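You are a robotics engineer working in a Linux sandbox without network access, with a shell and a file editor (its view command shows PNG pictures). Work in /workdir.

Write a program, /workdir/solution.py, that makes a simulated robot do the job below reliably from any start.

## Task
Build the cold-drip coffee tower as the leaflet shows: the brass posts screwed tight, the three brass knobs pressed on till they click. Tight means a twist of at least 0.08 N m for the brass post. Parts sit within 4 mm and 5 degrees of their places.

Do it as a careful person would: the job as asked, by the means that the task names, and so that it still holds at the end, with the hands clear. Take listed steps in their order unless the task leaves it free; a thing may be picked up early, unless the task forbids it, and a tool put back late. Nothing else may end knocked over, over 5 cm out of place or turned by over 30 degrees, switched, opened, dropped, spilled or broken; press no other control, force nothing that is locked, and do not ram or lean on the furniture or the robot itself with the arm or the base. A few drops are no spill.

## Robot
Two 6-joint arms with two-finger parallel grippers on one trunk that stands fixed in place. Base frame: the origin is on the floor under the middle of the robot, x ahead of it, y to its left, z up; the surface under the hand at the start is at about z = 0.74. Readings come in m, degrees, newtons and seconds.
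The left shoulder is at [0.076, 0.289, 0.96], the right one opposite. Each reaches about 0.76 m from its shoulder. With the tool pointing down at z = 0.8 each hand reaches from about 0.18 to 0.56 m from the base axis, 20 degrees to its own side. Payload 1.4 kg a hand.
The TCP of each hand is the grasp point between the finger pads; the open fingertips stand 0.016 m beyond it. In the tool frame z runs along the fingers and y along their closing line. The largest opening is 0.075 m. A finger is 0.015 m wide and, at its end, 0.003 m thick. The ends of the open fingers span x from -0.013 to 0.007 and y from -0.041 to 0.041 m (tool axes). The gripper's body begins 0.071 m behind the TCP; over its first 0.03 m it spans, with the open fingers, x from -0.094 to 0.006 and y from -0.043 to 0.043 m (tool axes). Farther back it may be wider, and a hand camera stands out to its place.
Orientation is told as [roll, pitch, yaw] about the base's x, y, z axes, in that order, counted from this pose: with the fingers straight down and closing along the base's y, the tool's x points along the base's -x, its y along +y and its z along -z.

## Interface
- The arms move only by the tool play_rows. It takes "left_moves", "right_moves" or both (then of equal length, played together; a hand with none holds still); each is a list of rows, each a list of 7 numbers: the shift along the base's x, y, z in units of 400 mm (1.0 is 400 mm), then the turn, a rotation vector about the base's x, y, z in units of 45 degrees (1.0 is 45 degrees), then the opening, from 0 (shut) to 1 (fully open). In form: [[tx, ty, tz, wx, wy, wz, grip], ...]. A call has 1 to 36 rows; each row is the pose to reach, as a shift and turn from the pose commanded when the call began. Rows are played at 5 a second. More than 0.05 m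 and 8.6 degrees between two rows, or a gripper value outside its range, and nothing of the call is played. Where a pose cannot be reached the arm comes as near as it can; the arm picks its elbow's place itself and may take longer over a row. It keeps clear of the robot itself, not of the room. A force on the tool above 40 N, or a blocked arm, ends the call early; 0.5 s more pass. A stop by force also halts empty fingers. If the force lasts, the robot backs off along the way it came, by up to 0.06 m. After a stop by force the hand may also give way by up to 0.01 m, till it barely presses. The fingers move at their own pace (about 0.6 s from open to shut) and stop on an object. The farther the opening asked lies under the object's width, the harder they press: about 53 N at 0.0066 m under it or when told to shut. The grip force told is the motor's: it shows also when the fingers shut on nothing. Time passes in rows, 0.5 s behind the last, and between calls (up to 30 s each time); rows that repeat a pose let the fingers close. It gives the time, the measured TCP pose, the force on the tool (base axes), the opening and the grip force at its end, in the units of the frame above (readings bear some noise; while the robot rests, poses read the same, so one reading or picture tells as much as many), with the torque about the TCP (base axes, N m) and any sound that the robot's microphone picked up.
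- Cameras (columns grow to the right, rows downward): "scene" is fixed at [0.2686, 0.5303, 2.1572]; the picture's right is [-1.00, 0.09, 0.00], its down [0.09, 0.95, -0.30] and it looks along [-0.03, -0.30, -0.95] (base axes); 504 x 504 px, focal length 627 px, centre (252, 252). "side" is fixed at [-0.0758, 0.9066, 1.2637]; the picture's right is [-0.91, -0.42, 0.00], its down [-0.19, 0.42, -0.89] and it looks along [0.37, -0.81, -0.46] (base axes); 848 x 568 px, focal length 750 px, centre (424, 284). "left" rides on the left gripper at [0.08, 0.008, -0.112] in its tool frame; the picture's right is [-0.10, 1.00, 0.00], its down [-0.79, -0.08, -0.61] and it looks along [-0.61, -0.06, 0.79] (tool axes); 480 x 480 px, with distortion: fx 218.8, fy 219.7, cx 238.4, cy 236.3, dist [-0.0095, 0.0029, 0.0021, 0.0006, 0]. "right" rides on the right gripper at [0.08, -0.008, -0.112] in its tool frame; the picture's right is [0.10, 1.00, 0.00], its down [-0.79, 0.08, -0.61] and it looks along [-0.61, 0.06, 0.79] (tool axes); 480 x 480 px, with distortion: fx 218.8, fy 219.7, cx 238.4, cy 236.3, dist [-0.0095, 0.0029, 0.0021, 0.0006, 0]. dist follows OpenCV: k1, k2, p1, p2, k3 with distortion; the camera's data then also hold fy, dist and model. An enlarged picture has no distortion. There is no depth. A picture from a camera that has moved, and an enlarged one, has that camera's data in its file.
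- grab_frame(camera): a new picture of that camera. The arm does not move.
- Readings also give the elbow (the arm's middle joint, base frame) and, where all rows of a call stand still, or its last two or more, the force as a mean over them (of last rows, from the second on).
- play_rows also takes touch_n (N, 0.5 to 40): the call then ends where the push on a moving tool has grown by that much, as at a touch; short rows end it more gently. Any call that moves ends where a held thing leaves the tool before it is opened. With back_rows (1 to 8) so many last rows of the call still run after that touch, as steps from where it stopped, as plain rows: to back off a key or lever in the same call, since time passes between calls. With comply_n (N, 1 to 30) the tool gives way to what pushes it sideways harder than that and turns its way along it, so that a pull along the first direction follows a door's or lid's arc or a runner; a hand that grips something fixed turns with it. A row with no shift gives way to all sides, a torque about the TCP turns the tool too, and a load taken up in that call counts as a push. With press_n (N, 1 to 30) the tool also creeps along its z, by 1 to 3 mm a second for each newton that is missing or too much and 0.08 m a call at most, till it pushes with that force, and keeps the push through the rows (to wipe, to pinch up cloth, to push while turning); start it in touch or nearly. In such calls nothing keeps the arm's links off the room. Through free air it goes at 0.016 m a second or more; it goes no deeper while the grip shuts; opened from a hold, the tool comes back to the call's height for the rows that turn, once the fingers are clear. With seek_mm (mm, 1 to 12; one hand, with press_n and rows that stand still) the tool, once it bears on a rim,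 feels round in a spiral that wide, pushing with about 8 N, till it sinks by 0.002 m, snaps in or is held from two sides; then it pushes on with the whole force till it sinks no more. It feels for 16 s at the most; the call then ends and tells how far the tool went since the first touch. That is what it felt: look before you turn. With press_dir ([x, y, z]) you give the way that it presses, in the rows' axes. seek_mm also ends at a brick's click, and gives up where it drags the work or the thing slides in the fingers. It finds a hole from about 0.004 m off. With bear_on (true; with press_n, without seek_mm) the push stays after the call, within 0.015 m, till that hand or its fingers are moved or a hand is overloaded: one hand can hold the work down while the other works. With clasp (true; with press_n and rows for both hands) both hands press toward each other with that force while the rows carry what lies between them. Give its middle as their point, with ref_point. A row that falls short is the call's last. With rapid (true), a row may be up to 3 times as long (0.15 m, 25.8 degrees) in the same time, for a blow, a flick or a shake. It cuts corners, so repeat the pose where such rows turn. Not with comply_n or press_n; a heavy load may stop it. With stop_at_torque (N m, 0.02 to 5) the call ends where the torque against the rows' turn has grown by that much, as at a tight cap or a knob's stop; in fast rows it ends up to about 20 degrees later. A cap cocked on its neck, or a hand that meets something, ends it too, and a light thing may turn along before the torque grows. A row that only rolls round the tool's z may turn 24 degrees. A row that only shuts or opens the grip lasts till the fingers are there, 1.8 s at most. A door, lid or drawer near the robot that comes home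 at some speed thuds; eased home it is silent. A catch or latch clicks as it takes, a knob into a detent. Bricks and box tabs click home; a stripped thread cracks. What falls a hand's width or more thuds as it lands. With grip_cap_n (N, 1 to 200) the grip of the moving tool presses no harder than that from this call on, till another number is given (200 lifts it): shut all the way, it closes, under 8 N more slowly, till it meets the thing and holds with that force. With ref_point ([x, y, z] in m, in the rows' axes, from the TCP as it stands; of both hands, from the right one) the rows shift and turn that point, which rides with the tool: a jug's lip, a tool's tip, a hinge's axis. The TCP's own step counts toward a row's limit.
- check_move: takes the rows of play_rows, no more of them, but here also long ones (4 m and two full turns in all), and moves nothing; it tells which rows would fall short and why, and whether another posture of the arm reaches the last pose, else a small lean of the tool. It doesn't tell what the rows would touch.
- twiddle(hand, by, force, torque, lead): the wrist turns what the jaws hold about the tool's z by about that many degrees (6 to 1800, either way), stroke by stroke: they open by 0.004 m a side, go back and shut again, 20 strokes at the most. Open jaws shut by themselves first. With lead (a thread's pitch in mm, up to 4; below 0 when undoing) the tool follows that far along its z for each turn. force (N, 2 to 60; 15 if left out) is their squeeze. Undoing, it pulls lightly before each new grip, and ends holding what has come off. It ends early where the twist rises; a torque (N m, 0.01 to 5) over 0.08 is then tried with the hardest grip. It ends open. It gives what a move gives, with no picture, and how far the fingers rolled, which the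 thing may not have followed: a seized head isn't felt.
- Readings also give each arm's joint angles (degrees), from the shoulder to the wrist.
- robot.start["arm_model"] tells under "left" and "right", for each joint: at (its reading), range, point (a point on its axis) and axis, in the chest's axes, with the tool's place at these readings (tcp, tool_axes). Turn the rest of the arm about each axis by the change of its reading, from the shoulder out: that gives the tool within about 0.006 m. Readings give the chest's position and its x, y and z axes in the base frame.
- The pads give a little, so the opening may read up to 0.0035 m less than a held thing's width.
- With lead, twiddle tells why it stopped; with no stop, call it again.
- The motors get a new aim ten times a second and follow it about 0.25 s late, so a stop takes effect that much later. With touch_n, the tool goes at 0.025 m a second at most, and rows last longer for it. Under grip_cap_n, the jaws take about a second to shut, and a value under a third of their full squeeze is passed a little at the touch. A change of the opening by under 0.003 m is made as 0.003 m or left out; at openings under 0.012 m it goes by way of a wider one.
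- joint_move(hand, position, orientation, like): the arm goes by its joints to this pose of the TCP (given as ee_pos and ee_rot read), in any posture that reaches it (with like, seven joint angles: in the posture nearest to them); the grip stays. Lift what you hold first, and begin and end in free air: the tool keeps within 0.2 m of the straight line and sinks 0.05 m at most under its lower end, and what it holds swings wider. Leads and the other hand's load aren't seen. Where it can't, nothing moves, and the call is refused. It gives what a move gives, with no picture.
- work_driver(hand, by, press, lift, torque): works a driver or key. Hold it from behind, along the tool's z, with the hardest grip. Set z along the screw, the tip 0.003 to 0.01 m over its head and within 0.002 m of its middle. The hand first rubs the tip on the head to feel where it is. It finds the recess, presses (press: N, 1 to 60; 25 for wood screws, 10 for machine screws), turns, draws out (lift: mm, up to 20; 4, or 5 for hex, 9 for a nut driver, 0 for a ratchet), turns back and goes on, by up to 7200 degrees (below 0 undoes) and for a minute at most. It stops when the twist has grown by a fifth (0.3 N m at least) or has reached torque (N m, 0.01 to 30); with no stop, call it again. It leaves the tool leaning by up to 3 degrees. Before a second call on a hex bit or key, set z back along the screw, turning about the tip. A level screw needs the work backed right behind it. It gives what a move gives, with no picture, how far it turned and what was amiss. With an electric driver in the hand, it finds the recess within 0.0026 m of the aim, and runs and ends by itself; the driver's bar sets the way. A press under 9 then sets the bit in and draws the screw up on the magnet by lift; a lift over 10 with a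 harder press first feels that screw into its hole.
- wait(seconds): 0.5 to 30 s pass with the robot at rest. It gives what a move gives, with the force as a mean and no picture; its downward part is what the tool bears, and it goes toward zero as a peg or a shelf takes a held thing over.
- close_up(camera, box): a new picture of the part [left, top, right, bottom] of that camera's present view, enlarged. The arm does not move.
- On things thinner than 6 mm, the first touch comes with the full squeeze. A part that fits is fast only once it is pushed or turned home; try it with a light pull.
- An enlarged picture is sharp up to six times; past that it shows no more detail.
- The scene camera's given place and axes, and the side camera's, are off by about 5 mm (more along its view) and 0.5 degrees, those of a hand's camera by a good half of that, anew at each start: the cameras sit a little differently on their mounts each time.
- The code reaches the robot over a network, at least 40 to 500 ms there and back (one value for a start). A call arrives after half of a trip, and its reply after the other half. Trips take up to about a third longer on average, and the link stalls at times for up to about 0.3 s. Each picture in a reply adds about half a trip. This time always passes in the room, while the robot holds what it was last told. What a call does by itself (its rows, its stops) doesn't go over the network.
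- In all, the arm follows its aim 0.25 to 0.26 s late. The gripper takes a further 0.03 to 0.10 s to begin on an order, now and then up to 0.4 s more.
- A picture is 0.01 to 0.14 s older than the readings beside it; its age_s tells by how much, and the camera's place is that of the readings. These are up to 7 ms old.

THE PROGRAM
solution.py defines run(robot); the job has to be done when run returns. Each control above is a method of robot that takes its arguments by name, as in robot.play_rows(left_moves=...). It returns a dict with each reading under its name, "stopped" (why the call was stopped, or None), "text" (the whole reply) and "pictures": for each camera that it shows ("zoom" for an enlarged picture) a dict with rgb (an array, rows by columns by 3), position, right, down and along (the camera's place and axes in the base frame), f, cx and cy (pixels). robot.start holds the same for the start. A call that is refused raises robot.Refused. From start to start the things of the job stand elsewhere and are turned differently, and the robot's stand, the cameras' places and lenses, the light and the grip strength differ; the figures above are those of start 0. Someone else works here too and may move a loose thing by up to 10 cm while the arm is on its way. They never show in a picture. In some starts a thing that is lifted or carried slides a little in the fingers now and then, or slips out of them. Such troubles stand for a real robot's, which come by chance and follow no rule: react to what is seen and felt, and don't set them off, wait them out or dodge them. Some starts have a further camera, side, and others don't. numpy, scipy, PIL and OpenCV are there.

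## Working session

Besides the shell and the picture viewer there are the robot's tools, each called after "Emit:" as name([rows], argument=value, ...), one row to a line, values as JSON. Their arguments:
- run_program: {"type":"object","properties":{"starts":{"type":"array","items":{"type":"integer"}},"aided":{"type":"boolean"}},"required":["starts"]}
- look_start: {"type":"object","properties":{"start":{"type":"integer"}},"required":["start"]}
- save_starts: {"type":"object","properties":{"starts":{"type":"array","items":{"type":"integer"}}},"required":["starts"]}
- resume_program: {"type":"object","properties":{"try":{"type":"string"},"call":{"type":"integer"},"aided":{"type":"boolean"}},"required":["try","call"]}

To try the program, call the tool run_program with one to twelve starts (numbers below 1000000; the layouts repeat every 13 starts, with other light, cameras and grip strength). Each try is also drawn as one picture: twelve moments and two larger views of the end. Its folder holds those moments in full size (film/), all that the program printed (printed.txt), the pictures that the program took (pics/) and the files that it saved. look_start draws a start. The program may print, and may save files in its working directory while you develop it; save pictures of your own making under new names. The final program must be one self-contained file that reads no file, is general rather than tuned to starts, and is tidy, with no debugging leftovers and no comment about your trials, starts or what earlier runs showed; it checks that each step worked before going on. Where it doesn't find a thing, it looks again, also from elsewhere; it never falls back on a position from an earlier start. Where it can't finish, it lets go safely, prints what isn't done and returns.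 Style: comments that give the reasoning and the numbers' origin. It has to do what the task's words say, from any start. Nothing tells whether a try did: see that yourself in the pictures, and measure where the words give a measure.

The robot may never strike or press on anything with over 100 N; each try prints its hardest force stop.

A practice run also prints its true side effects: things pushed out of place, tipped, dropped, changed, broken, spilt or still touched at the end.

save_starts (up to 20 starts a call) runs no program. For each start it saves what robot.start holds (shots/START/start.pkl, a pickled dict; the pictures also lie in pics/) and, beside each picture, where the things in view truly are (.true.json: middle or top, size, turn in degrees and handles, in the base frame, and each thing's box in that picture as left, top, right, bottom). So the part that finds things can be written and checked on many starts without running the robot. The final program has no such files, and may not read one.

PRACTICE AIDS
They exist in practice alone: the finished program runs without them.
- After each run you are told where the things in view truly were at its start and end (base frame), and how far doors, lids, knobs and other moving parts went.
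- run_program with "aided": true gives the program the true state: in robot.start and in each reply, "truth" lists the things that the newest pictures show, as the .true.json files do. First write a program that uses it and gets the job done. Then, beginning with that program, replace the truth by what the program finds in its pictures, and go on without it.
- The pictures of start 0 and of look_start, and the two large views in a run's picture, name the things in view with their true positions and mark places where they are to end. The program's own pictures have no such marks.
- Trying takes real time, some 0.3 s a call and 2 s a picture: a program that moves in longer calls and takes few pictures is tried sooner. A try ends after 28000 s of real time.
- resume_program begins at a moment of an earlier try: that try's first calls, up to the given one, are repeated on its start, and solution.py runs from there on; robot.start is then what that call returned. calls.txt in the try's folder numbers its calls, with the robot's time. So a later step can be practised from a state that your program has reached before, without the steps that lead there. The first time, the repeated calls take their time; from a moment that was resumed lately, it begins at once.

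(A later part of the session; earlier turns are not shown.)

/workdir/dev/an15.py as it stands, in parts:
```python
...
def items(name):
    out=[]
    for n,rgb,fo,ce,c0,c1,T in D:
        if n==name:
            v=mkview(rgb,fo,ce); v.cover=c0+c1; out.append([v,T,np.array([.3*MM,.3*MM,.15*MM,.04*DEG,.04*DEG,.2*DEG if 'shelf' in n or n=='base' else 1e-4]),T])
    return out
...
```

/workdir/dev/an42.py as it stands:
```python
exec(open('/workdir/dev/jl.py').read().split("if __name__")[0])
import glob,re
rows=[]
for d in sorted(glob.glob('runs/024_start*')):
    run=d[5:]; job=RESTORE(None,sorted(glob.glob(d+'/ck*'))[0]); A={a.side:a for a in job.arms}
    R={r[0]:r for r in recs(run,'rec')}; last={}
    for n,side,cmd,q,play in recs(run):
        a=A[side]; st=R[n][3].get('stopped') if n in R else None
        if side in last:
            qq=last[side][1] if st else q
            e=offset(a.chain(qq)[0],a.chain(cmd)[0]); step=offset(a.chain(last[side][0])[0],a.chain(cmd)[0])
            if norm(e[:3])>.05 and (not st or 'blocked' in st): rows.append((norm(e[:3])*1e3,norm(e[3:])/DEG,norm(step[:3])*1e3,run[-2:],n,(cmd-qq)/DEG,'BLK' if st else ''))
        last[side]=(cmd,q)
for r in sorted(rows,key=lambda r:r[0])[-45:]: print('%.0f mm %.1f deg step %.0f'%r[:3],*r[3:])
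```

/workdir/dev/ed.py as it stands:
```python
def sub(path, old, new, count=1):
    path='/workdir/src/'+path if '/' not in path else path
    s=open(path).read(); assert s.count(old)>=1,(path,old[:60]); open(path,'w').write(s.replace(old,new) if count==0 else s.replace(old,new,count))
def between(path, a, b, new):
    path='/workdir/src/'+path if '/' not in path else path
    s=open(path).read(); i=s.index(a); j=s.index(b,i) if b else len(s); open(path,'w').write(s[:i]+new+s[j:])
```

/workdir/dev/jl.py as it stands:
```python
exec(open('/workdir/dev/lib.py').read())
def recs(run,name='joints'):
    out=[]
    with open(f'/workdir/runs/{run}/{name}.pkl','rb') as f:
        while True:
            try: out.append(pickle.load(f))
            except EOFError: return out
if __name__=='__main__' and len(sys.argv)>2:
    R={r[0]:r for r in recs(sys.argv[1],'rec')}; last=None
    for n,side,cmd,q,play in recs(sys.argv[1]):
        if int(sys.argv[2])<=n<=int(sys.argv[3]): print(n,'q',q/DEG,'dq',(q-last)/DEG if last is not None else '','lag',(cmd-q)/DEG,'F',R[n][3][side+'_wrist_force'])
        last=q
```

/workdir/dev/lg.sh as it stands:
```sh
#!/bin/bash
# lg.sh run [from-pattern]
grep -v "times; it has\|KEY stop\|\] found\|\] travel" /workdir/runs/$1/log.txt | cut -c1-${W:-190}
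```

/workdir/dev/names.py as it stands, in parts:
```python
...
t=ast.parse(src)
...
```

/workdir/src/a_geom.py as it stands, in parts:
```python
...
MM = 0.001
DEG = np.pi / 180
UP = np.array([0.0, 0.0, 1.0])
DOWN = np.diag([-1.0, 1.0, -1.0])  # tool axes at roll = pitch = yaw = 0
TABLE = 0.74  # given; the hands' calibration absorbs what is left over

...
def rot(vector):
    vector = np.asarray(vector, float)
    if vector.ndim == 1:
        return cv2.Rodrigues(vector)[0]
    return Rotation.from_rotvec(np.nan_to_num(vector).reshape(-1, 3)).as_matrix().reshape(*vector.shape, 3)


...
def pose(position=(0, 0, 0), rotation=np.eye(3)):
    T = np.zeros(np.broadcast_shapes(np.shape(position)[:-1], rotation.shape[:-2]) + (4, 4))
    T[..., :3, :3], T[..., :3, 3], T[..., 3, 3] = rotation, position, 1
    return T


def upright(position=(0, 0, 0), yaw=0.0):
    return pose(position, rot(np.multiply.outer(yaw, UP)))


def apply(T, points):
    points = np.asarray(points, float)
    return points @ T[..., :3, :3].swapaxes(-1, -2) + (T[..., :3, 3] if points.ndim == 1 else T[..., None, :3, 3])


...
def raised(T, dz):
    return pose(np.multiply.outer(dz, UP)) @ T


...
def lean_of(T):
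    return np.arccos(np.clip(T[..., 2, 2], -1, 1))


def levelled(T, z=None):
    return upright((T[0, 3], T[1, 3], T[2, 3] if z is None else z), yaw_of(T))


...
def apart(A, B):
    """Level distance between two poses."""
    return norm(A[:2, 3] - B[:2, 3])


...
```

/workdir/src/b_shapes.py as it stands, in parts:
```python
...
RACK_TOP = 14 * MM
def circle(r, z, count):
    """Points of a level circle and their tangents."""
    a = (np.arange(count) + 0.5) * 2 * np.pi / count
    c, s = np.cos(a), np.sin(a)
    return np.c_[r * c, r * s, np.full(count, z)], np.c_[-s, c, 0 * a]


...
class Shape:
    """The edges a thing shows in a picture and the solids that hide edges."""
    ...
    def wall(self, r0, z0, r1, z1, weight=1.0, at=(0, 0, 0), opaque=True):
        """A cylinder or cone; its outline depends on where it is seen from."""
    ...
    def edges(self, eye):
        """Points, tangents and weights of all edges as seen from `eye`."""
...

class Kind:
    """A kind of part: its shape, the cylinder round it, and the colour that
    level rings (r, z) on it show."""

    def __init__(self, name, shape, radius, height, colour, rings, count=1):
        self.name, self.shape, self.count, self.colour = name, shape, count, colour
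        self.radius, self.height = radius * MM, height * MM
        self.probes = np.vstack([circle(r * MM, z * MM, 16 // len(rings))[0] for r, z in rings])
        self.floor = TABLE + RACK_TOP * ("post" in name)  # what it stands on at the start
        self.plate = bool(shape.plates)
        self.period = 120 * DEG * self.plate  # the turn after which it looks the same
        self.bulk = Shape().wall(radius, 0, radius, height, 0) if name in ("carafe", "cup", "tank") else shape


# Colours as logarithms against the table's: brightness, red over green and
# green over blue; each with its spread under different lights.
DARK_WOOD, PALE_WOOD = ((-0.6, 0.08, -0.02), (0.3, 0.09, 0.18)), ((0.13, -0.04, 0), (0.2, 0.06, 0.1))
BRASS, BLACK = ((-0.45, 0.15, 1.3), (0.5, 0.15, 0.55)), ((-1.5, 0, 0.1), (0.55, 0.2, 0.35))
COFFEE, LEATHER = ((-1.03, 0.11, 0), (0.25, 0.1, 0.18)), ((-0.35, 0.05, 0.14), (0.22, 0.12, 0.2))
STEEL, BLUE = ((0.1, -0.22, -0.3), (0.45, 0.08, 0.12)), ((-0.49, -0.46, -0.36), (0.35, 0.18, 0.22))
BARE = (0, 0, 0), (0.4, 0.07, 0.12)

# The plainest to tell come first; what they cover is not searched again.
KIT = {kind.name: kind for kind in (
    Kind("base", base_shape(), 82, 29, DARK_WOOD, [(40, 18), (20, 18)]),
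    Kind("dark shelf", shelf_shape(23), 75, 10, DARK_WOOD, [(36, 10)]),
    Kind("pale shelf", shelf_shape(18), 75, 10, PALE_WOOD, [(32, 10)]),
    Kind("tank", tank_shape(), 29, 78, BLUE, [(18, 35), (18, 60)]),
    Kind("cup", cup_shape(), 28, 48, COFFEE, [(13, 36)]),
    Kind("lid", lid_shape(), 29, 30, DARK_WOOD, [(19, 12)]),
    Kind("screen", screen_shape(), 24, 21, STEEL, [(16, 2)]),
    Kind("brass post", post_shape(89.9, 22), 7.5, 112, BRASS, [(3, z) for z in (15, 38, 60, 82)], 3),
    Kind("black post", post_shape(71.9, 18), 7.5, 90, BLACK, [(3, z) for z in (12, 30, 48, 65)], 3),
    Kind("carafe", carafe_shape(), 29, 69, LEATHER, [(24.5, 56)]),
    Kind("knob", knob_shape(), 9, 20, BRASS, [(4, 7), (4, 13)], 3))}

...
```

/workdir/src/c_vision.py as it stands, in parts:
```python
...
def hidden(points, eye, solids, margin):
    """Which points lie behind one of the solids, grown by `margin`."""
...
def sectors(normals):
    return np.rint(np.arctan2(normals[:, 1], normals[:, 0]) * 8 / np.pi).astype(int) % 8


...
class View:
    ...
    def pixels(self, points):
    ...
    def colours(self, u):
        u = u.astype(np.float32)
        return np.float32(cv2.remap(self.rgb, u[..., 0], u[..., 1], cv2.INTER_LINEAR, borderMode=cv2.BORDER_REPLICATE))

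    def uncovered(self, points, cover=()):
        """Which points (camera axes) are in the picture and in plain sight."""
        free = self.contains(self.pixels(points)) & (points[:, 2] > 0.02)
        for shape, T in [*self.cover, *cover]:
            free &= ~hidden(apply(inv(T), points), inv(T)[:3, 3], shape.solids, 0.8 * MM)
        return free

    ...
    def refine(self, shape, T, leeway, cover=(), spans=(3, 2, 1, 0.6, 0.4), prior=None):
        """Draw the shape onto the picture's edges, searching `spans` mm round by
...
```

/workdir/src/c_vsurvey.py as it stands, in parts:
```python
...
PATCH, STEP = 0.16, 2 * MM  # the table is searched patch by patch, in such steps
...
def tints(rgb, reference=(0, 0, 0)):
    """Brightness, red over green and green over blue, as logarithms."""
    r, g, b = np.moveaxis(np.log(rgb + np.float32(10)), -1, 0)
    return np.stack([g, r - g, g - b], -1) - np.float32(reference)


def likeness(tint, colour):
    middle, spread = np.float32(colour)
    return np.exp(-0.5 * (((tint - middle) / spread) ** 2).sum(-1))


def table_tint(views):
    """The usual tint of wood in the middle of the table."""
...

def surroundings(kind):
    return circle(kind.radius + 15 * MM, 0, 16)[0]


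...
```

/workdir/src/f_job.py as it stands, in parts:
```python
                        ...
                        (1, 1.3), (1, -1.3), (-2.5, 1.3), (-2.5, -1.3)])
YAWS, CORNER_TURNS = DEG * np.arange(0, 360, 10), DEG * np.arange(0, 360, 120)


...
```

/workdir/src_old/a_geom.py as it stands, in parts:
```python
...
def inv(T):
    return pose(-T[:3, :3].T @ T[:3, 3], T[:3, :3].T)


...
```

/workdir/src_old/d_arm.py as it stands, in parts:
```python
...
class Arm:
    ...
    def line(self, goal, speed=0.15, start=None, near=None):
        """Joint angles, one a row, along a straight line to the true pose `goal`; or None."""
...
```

```bash
cd /workdir; sed -i 's/if norm(e\[:3\])>.05 and/if norm(step[:3])<.04 and norm(e[:3])>.05 and/; s/\[-45:\]/[-28:]/' dev/an42.py; python3 dev/an42.py
```

```text
94 mm 19.0 deg step 8 55 881 [-0.01  6.57  4.4   8.03 -0.62  0.01] 
95 mm 19.2 deg step 14 59 789 [-0.12  6.32  4.38  8.53  0.67  0.04] 
96 mm 19.4 deg step 6 64 801 [0.01 6.3  4.43 8.68 0.18 0.33] 
96 mm 17.2 deg step 18 61 979 [-0.08  3.65  3.67  9.84 -0.05 -0.07] 
97 mm 20.0 deg step 12 61 1038 [ 0.    8.29  4.85  6.83 -0.33  0.28] 
98 mm 18.2 deg step 23 61 939 [-0.26  5.81  3.5   8.9  -0.15 -0.25] 
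98 mm 20.0 deg step 12 61 1010 [-0.09  8.07  5.28  6.7  -0.14  0.36] 
98 mm 20.0 deg step 13 61 1065 [ 0.3   7.9   5.55  6.56 -0.08  0.03] 
99 mm 18.7 deg step 17 61 905 [-0.23  5.28  3.58  9.85  0.09 -0.05] 
101 mm 19.9 deg step 10 53 771 [-0.1   6.99  4.12  8.82 -0.05  0.32] 
101 mm 20.2 deg step 15 62 1098 [-0.08  7.09  4.29  8.86 -0.6   0.14] 
104 mm 21.4 deg step 12 61 1039 [0.13 8.6  5.73 7.13 0.02 0.33] 
105 mm 20.5 deg step 18 53 732 [ 0.03  6.    4.05 10.48  0.15  0.27] 
105 mm 19.8 deg step 19 62 1079 [-0.04  5.46  3.36 11.03 -0.44  0.06] BLK
105 mm 21.7 deg step 12 61 1066 [ 0.03  8.39  6.01  7.35 -0.05  0.34] 
105 mm 21.9 deg step 12 61 1011 [-0.07  8.64  5.77  7.47 -0.09  0.4 ] 
107 mm 22.1 deg step 14 64 802 [-0.03  7.38  4.66 10.06  0.19  0.08] 
108 mm 18.1 deg step 27 62 1225 [-0.09  5.16  2.81 10.14 -0.07  0.01] 
111 mm 21.4 deg step 18 60 880 [ 0.01  7.1   3.66 10.64  0.36 -0.38] 
111 mm 23.1 deg step 22 64 821 [-0.23  8.12  4.39 10.54 -0.18  0.26] 
112 mm 22.7 deg step 15 62 1099 [ 0.24  8.01  4.98  9.71 -0.62  0.49] 
114 mm 23.8 deg step 12 61 1040 [ 0.18  9.55  6.37  7.87 -0.12  0.26] 
114 mm 23.9 deg step 11 61 1012 [-0.08  9.52  6.42  7.97  0.07  0.03] 
115 mm 20.9 deg step 20 61 980 [-0.05  4.53  4.09 12.22 -0.46 -0.17] 
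115 mm 24.0 deg step 11 61 1067 [0.07 9.26 6.77 7.95 0.02 0.37] 
118 mm 23.1 deg step 30 60 843 [-0.29  7.84  3.85 11.36 -0.15  0.03] 
119 mm 20.8 deg step 13 62 1226 [-0.09  5.1   3.47 12.24  0.25  0.01] BLK
130 mm 24.0 deg step 15 61 981 [-0.05  5.41  4.24 14.35 -0.16 -0.52] BLK
```

```bash
cd /workdir; W=125 dev/lg.sh 024_start62 | awk '/checkpoint 08/{f=1} /checkpoint 09/{f=0} f' | sed 's/ w [0-9.]* g.*//; s/^\[[0-9]* [0-9]*\]//' ; grep calibrated runs/024_start6[12]/log.txt | cut -c1-330
```

```text
 ==== checkpoint 08
 PICK black post left cost 0.39 tilt 30 tip 50 [437. 289. 754.]
 locate black post 0.8 [ 0.64 -0.6  -0.27  0.27  0.01 -0.  ]
   gripped F [ 0.5 -0.5  0.2] M [-0.01  0.02  0.04]
   lifted F [ 0.8 -0.3 -3. ] M [ 0.   -0.08 -0.01]
   held black post 0.84 [ 0.62 -0.18 -0.35 -0.58 -0.16  0.  ] w 13.9
   held black post 0.82 [ 0.61 -0.18 -0.35 -0.56 -0.12  0.  ] w 13.9
   tower 0.75 [ 0.03 -0.67 -0.27 -0.05  0.09 -0.13]
   held black post 0.83 [ 0.63 -0.19 -0.35 -0.57 -0.15  0.  ] w 13.9
   tower 0.79 [-0.37 -0.19 -0.12 -0.01  0.08 -0.06] close 0.75 [-0.56 -0.06  0.58]
   land [-1.06 -0.05 12.  ]
    dip [-1.72 -0.09 10.87]
    dip [-1.68 -0.09 10.58]
   held black post 0.78 [ 0.52 -0.17 -0.34 -0.57 -0.07  0.  ] w 13.9
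   tower 0.75 [-0.26  0.62  0.99 -0.01  0.07  0.27] close 0.76 [ 0.03 -0.    0.04]
   land [-0.25  0.07 12.  ]
    dip [-1.33  0.   10.09]
    dip [-1.26  0.01  9.8 ]
   held black post 0.79 [ 0.53 -0.17 -0.33 -0.57 -0.08  0.  ] w 13.9
   tower 0.74 [ 0.24 -0.15  0.37 -0.01  0.09 -0.03] close 0.78 [ 0.01 -0.04  0.06]
   land [-1.88 -0.07 12.  ]
    dip [-2.65 -0.12 10.74]
    dip [-2.51 -0.12 10.65]
   held black post 0.78 [ 0.47 -0.17 -0.34 -0.57 -0.03  0.  ] w 13.9
   tower 0.75 [-0.26  0.04  0.93 -0.01  0.06  0.02] close 0.78 [ 0.02 -0.07  0.05]
   land [ 0.77 -0.04 12.  ]
    dip [-0.66 -0.13 10.59]
    dip [-0.59 -0.12 10.12]
   held black post 0.79 [ 0.49 -0.18 -0.31 -0.57 -0.05  0.  ] w 13.9
   tower 0.76 [-0.45  0.01  1.12  0.02  0.09 -0.04] close 0.75 [ 0.01 -0.05  0.16]
   land [-0.91  1.02 12.  ]
    dip [-1.91  0.96 10.06]
    dip [-1.33  0.98 10.01]
   held black post 0.8 [ 0.47 -0.17 -0.33 -0.57 -0.03  0.  ] w 13.9
   tower 0.77 [ 0.25 -0.29  0.97 -0.01  0.05  0.14] close 0.77 [ 0.12 -0.05 -0.18]
   land [-0.74 -1.12 12.  ]
    dip [-1.21 -1.02 10.21]
    dip [-1.23 -1.02 10.52]
   held black post 0.79 [ 0.44 -0.16 -0.34 -0.57 -0.01  0.  ] w 13.9
   tower 0.76 [ 0.13  0.13  0.69 -0.02  0.05 -0.  ] close 0.78 [ 0.01 -0.04  0.01]
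   land [-2.76  0.12 12.  ]
    dip [-3.25  0.09 10.39]
    dip [-3.22  0.09 10.32]
   held black post 0.8 [ 0.46 -0.18 -0.32 -0.56 -0.03  0.  ] w 13.9
   tower 0.77 [ 1.74  0.11 -0.17  0.01  0.09  0.02] close 0.74 [-0.17 -0.07  0.2 ]
   land [ 3.16  0.11 12.  ]
    dip [-0.8   0.11  2.14]
    down 0.0 [-0.25  0.65  0.07] F [ 8.7 -3.6  3.2] M [0.04 0.09 0.04]
   tower 0.83 [-0.76  0.2  -0.16  0.01  0.08  0.03] close 0.83 [-0.01 -0.08  0.09]
 INSPECT black post 0.74 [ 0.02  0.54  0.15 -0.27  0.21 -0.  ]
runs/024_start61/log.txt:[33 67] calibrated left [1.3  0.99 1.06 2.49 0.5  1.74 1.08] [15.07 -3.9  -2.19] [-0.85 -1.08  0.63  0.61  0.63  1.31] [-1.36 -1.24  2.3  -0.09 -0.06  0.01] [-0.35  0.02]
runs/024_start61/log.txt:[63 145] calibrated right [1.08 0.9  0.95 0.88 1.02 1.21 0.43 1.03 1.68] [25.92 -7.92 -2.36] [ 0.54 -0.94  0.18  1.32 -1.19  4.43] [ 2.68  0.82 -2.1   0.27  0.23  0.09] [-0.33  0.04]
runs/024_start62/log.txt:[38 72] calibrated left [5.17 0.54 0.79 1.55 1.2  1.08 1.57 1.58] [ -7.91 -26.89  -0.67] [-1.   -1.44  0.28 -3.2  -1.72 -4.31] [ 1.03  2.11  2.45 -0.09 -0.16  0.01] [-0.04 -0.07]
runs/024_start62/log.txt:[62 126] calibrated right [1.49 2.53 2.02 1.25 2.08 1.51 2.06] [ 12.17 -28.5   -3.7 ] [-0.38 -0.56 -0.04  1.11 -2.29  0.41] [ 1.87  1.15  2.33 -0.22 -0.15 -0.04] [-0.34 -0.04]
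```

```bash
cd /workdir; rm -rf src_024; cp -r src src_024; cat dev/ed.py; cat dev/names.py | head -30; cat > /tmp/e1.py <<'E'
exec(open('dev/ed.py').read())
B='src/b_shapes.py'; V='src/c_vsurvey.py'; J='src/f_job.py'
between(B,'class Kind:','# Colours as logarithms','''class Kind:
    """A kind of part: its shape, the cylinder round it, the colour that level rings
    (r, z) on it show, and the leans at which its axis may rest when it has tumbled."""

    def __init__(self, name, shape, radius, height, colour, rings, count=1, leans=()):
        self.name, self.shape, self.count, self.colour = name, shape, count, colour
        self.radius, self.height, self.leans = radius * MM, height * MM, DEG * np.array(leans)
        self.centre = pose(self.height / 2 * UP)
        self.hull = np.vstack([np.zeros(3), *(line[0] for line in shape.lines)])
        self.probes = np.vstack([circle(r * MM, z * MM, 16 // len(rings))[0] for r, z in rings])
        self.floor = TABLE + RACK_TOP * ("post" in name)  # what it stands on at the start
        self.plate = bool(shape.plates)
        self.period = 120 * DEG * self.plate  # the turn after which it looks the same
        self.bulk = Shape().wall(radius, 0, radius, height, 0) if name in ("carafe", "cup", "tank") else shape

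    def resting(self, lean):
        """Its pose with its centre over the origin, its axis leaning toward x and its lowest point at 0."""
        T = pose(rotation=rot((0, lean, 0))) @ inv(self.centre)
        return raised(T, -apply(T, self.hull)[:, 2].min())

    def tumbles(self, yaws):
        """The poses other than upright in which it may rest, turned by these yaws."""
        return [upright(yaw=yaw) @ self.resting(lean)
                for lean in self.leans for yaw in (yaws if lean < np.pi else yaws[:1])]

    def extent(self, T):
        """How far it reaches from its centre, about, as seen from above."""
        return max(self.radius, self.height / 2 * np.sin(lean_of(T)))


''')
sub(B,'BLUE, [(18, 35), (18, 60)]),','BLUE, [(18, 35), (18, 60)], leans=(90, 180)),')
sub(B,'COFFEE, [(13, 36)]),','COFFEE, [(13, 36)], leans=(90, 180)),')
sub(B,'DARK_WOOD, [(19, 12)]),','DARK_WOOD, [(19, 12)], leans=(138,)),')
sub(B,'STEEL, [(16, 2)]),','STEEL, [(16, 2)], leans=(132,)),')
sub(B,'(15, 38, 60, 82)], 3),','(15, 38, 60, 82)], 3, (90,)),')
sub(B,'(12, 30, 48, 65)], 3),','(12, 30, 48, 65)], 3, (90,)),')
sub(B,'LEATHER, [(24.5, 56)]),','LEATHER, [(24.5, 56)], leans=(90, 180)),')
sub(B,'[(4, 7), (4, 13)], 3))}','[(4, 7), (4, 13)], 3, (90,)))}')
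sub('src/a_geom.py','''def levelled(''','''def tumbled(T):
    return lean_of(T) > 45 * DEG


def levelled(''')
between(V,'def surroundings(kind):',None,'''def surroundings(kind, T):
    """Points of the table round a part."""
    x, y, _ = (T @ kind.centre)[:3, 3]
    return circle(kind.extent(T) + 15 * MM, TABLE if tumbled(T) else T[2, 3], 16)[0] + (x, y, 0)


def leeway_of(kind, reach, height=2 * MM, lean=0.25 * DEG, turn=3 * DEG, T=np.eye(4)):
    """How far a part may be from T, where it is expected; a turn counts only if it shows."""
    spreads = [reach, reach, height, lean, lean, turn if kind.period or abs(T[2, 2]) < 0.9 else 1e-4]
    return block_diag(T[:3, :3].T, T[:3, :3].T) * spreads


def match_of(kind, tint, fallen):
    """How well tints suit a kind.  A fallen one may show its colour only through glass, or not at all."""
    match = likeness(tint, kind.colour)
    return np.maximum(match, 0.3 * (1 - likeness(tint, BARE))) if fallen and kind.name in ("carafe", "cup") else match


def hints(view, kind, T, match, bare):
    """Likely places (vote, pose) of a kind in the patch round T.  Each edge and
    colour probe maps the patch into the picture by a homography."""
    count = int(PATCH / STEP) + 5
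    world = inv(view.pose)
    lens = np.r_[np.c_[np.diag(view.focal), view.centre], [UP]]
    corner = -STEP * (count // 2) * np.array([1, 1, 0])

    def seen(image, point):
        H = lens @ np.c_[STEP * world[:3, :2], apply(world, corner + point)]
        return cv2.warpPerspective(image, H, (count, count), flags=cv2.INTER_LINEAR | cv2.WARP_INVERSE_MAP)

    colour, around = (np.mean([seen(image, p) for p in probes], axis=0)
                      for image, probes in ((match, apply(T, kind.probes)), (bare, surroundings(kind, T))))
    votes = colour * np.minimum(around / 0.3, 1)
    if votes.max() < 0.03:
        return []
    shape, eye = kind.shape, apply(inv(T), view.pose[:3, 3])
    points, tangents, weights = shape.edges(eye)
    # Of a plate only the round middle counts here: its turn is not known yet.
    keep = ~hidden(points, eye, shape.solids, -0.3 * MM) & (np.hypot(*points.T[:2]) < 36 * MM)
    keep = np.flatnonzero(keep)[::1 + keep.sum() // 70]
    u, ahead = (view.pixels(apply(world @ T, (points + step * tangents)[keep])) for step in (0, 1e-4))
    strengths = view.strengths(max(2, round(1.5 * MM * view.focal[0] / norm(view.pose[:3, 3] - T[:3, 3]))))
    edge = sum(w * seen(strengths[k], p) for p, w, k in
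               zip(apply(T, points[keep]), weights[keep], sectors((ahead - u)[:, ::-1] * (-1, 1))))
    votes = (votes * edge / weights[keep].sum()).astype(np.float32)
    rows, columns = np.nonzero((votes == cv2.dilate(votes, np.ones((13, 13)))) & (votes > 0.03))
    return [(votes[r, c], pose(corner + STEP * np.array([c, r, 0])) @ T) for r, c in zip(rows, columns)]


def examine(view, kind, T, table):
    """Fit a kind at a hint: (merit, true pose)."""
    turns = np.arange(0, kind.period + DEG, 6 * DEG)
    leeway = leeway_of(kind, 4 * MM, turn=5 * DEG, T=T)
    starts = [inv(view.pose) @ T @ upright(yaw=turn) for turn in turns]
    rough = max((view.refine(kind.shape, S, leeway, spans=(3,)) for S in starts), key=lambda fit: fit.score)
    fit = view.refine(kind.shape, rough.T, leeway)
    found = view.pose @ fit.T
    own, round_it = (tints(view.colours(view.pixels(apply(inv(view.pose), probes))[None])[0], table)
                     for probes in (apply(found, kind.probes), surroundings(kind, T)))
    usual = 0.25 if kind.name == "carafe" else 0.55  # half of its collar is seen through glass
    colour, around = match_of(kind, own, tumbled(T)).mean() / usual, likeness(round_it, BARE).mean() / 0.3
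    rest = pose(rotation=T[:3, :3])
    return fit.score * min(colour, 1) * min(around, 1), levelled(found @ inv(rest), T[2, 3]) @ rest


def vacant(view, kind, T, taken):
    """Whether a part at T would be clear of those `taken` (kind, pose), on the table and in the picture."""
    if any(apart(T @ kind.centre, at @ other.centre) < 0.7 * (kind.radius + other.radius) + 0.012
           for other, at in taken):
        return False
    cover = [(other.bulk, inv(view.pose) @ at) for other, at in taken]
    return view.uncovered(apply(inv(view.pose) @ T, kind.probes), cover).mean() > 0.4


def choose(trials, wanted, taken, least):
    """The best trials that do not contradict each other, as (kind, pose)."""
    found = []
    for merit, T, kind, view in sorted(trials, key=lambda trial: -trial[0]):
        lacking = wanted[kind] - sum(other is kind for other, _ in found)
        if merit > least and lacking and vacant(view, kind, T, taken + found):
            found.append((kind, T))
    return found


def near(kind, A, B):
    return apart(A @ kind.centre, B @ kind.centre) < 0.015


def detect(sights, wanted, taken, fallen=()):
    """Try the wanted kinds {kind: how many} in one camera's sights (enlarged picture, its
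    patches), those `fallen` also in all other poses.  Gives trials: (merit, pose, kind, picture)."""
    table, trials = table_tint([view for view, _ in sights]), []
    places = {(kind, down): [] for down in (False, True) for kind in wanted if kind in fallen or not down}
    for view, patches in sights:
        tint = tints(view.rgb, table)
        bare = likeness(tint, BARE)
        for (kind, down), found in places.items():
            match = match_of(kind, tint, down)
            for patch, rest in product(patches, kind.tumbles(YAWS) if down else [pose((kind.floor - TABLE) * UP)]):
                found += [(*hint, view) for hint in hints(view, kind, pose(patch) @ rest, match, bare)]
        view.known_strengths.clear()  # they take much memory
    for (kind, down), found in places.items():
        sure, best = taken + choose(trials, wanted, taken, 0.58), []
        for _, T, view in sorted(found, key=lambda place: -place[0])[:600 if down else 80]:
            if len(best) == (16 if down else 2 + 3 * wanted[kind]):
                break
            if sum(near(kind, T, other) for other, _ in best) < 4 and vacant(view, kind, T, sure):
                best.append((T, view))
        trials += [(*examine(view, kind, T, table), kind, view) for T, view in best]
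    return trials


def weigh(cameras, wanted, taken, fallen, vain):
    """All cameras' trials.  A place gains by what other cameras saw there, and loses by
    each `vain` visit to it.  The hands, which see more nearly, count more than the scene camera."""
    lists = [[(merit * (1 if view.cover else 0.8), T, kind, view)
              for merit, T, kind, view in detect(sights, wanted, taken, fallen)] for sights in cameras if sights]

    def there(kind, T, entries):
        return [entry for entry in entries if entry[2] is kind and near(kind, entry[1], T)]
    return [((merit + 0.4 * sum(max([t[0] for t in there(kind, T, others)], default=0)
                                for others in lists if others is not own)) * 0.6 ** len(there(kind, T, vain)),
             T, kind, view) for own in lists for merit, T, kind, view in own]
''')
sub(J,'YAWS, CORNER_TURNS = DEG * np.arange(0, 360, 10), DEG * np.arange(0, 360, 120)\n','')
sub('src/a_geom.py','TABLE = 0.74','YAWS, CORNER_TURNS = DEG * np.arange(0, 360, 10), DEG * np.arange(0, 360, 120)\nTABLE = 0.74')
E
python3 /tmp/e1.py
```

```text
def sub(path, old, new, count=1):
    path='/workdir/src/'+path if '/' not in path else path
    s=open(path).read(); assert s.count(old)>=1,(path,old[:60]); open(path,'w').write(s.replace(old,new) if count==0 else s.replace(old,new,count))
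def between(path, a, b, new):
    path='/workdir/src/'+path if '/' not in path else path
    s=open(path).read(); i=s.index(a); j=s.index(b,i) if b else len(s); open(path,'w').write(s[:i]+new+s[j:])
import dis,builtins,types,sys,ast
sys.path.insert(0,'/workdir'); import solution
src=open('/workdir/solution.py').read(); top=compile(src,'s','exec')
def walk(c):
    for i in dis.get_instructions(c):
        if i.opname=='LOAD_GLOBAL' and not hasattr(solution,i.argval) and not hasattr(builtins,i.argval): print('undefined',i.argval,c.co_name)
    for k in c.co_consts:
        if isinstance(k,types.CodeType): walk(k)
walk(top)
t=ast.parse(src)
defined={n.name for n in ast.walk(t) if isinstance(n,ast.FunctionDef)}|{n.attr for n in ast.walk(t) if isinstance(n,ast.Attribute) and isinstance(n.ctx,ast.Store)}
for n in ast.walk(t):
    if isinstance(n,ast.Attribute) and isinstance(n.value,ast.Name) and n.value.id in('self','arm','hold','view','fit','part','kind','handling','room') and n.attr not in defined and not n.attr.startswith('__'): print('attr?',n.value.id,n.attr,n.lineno)
```

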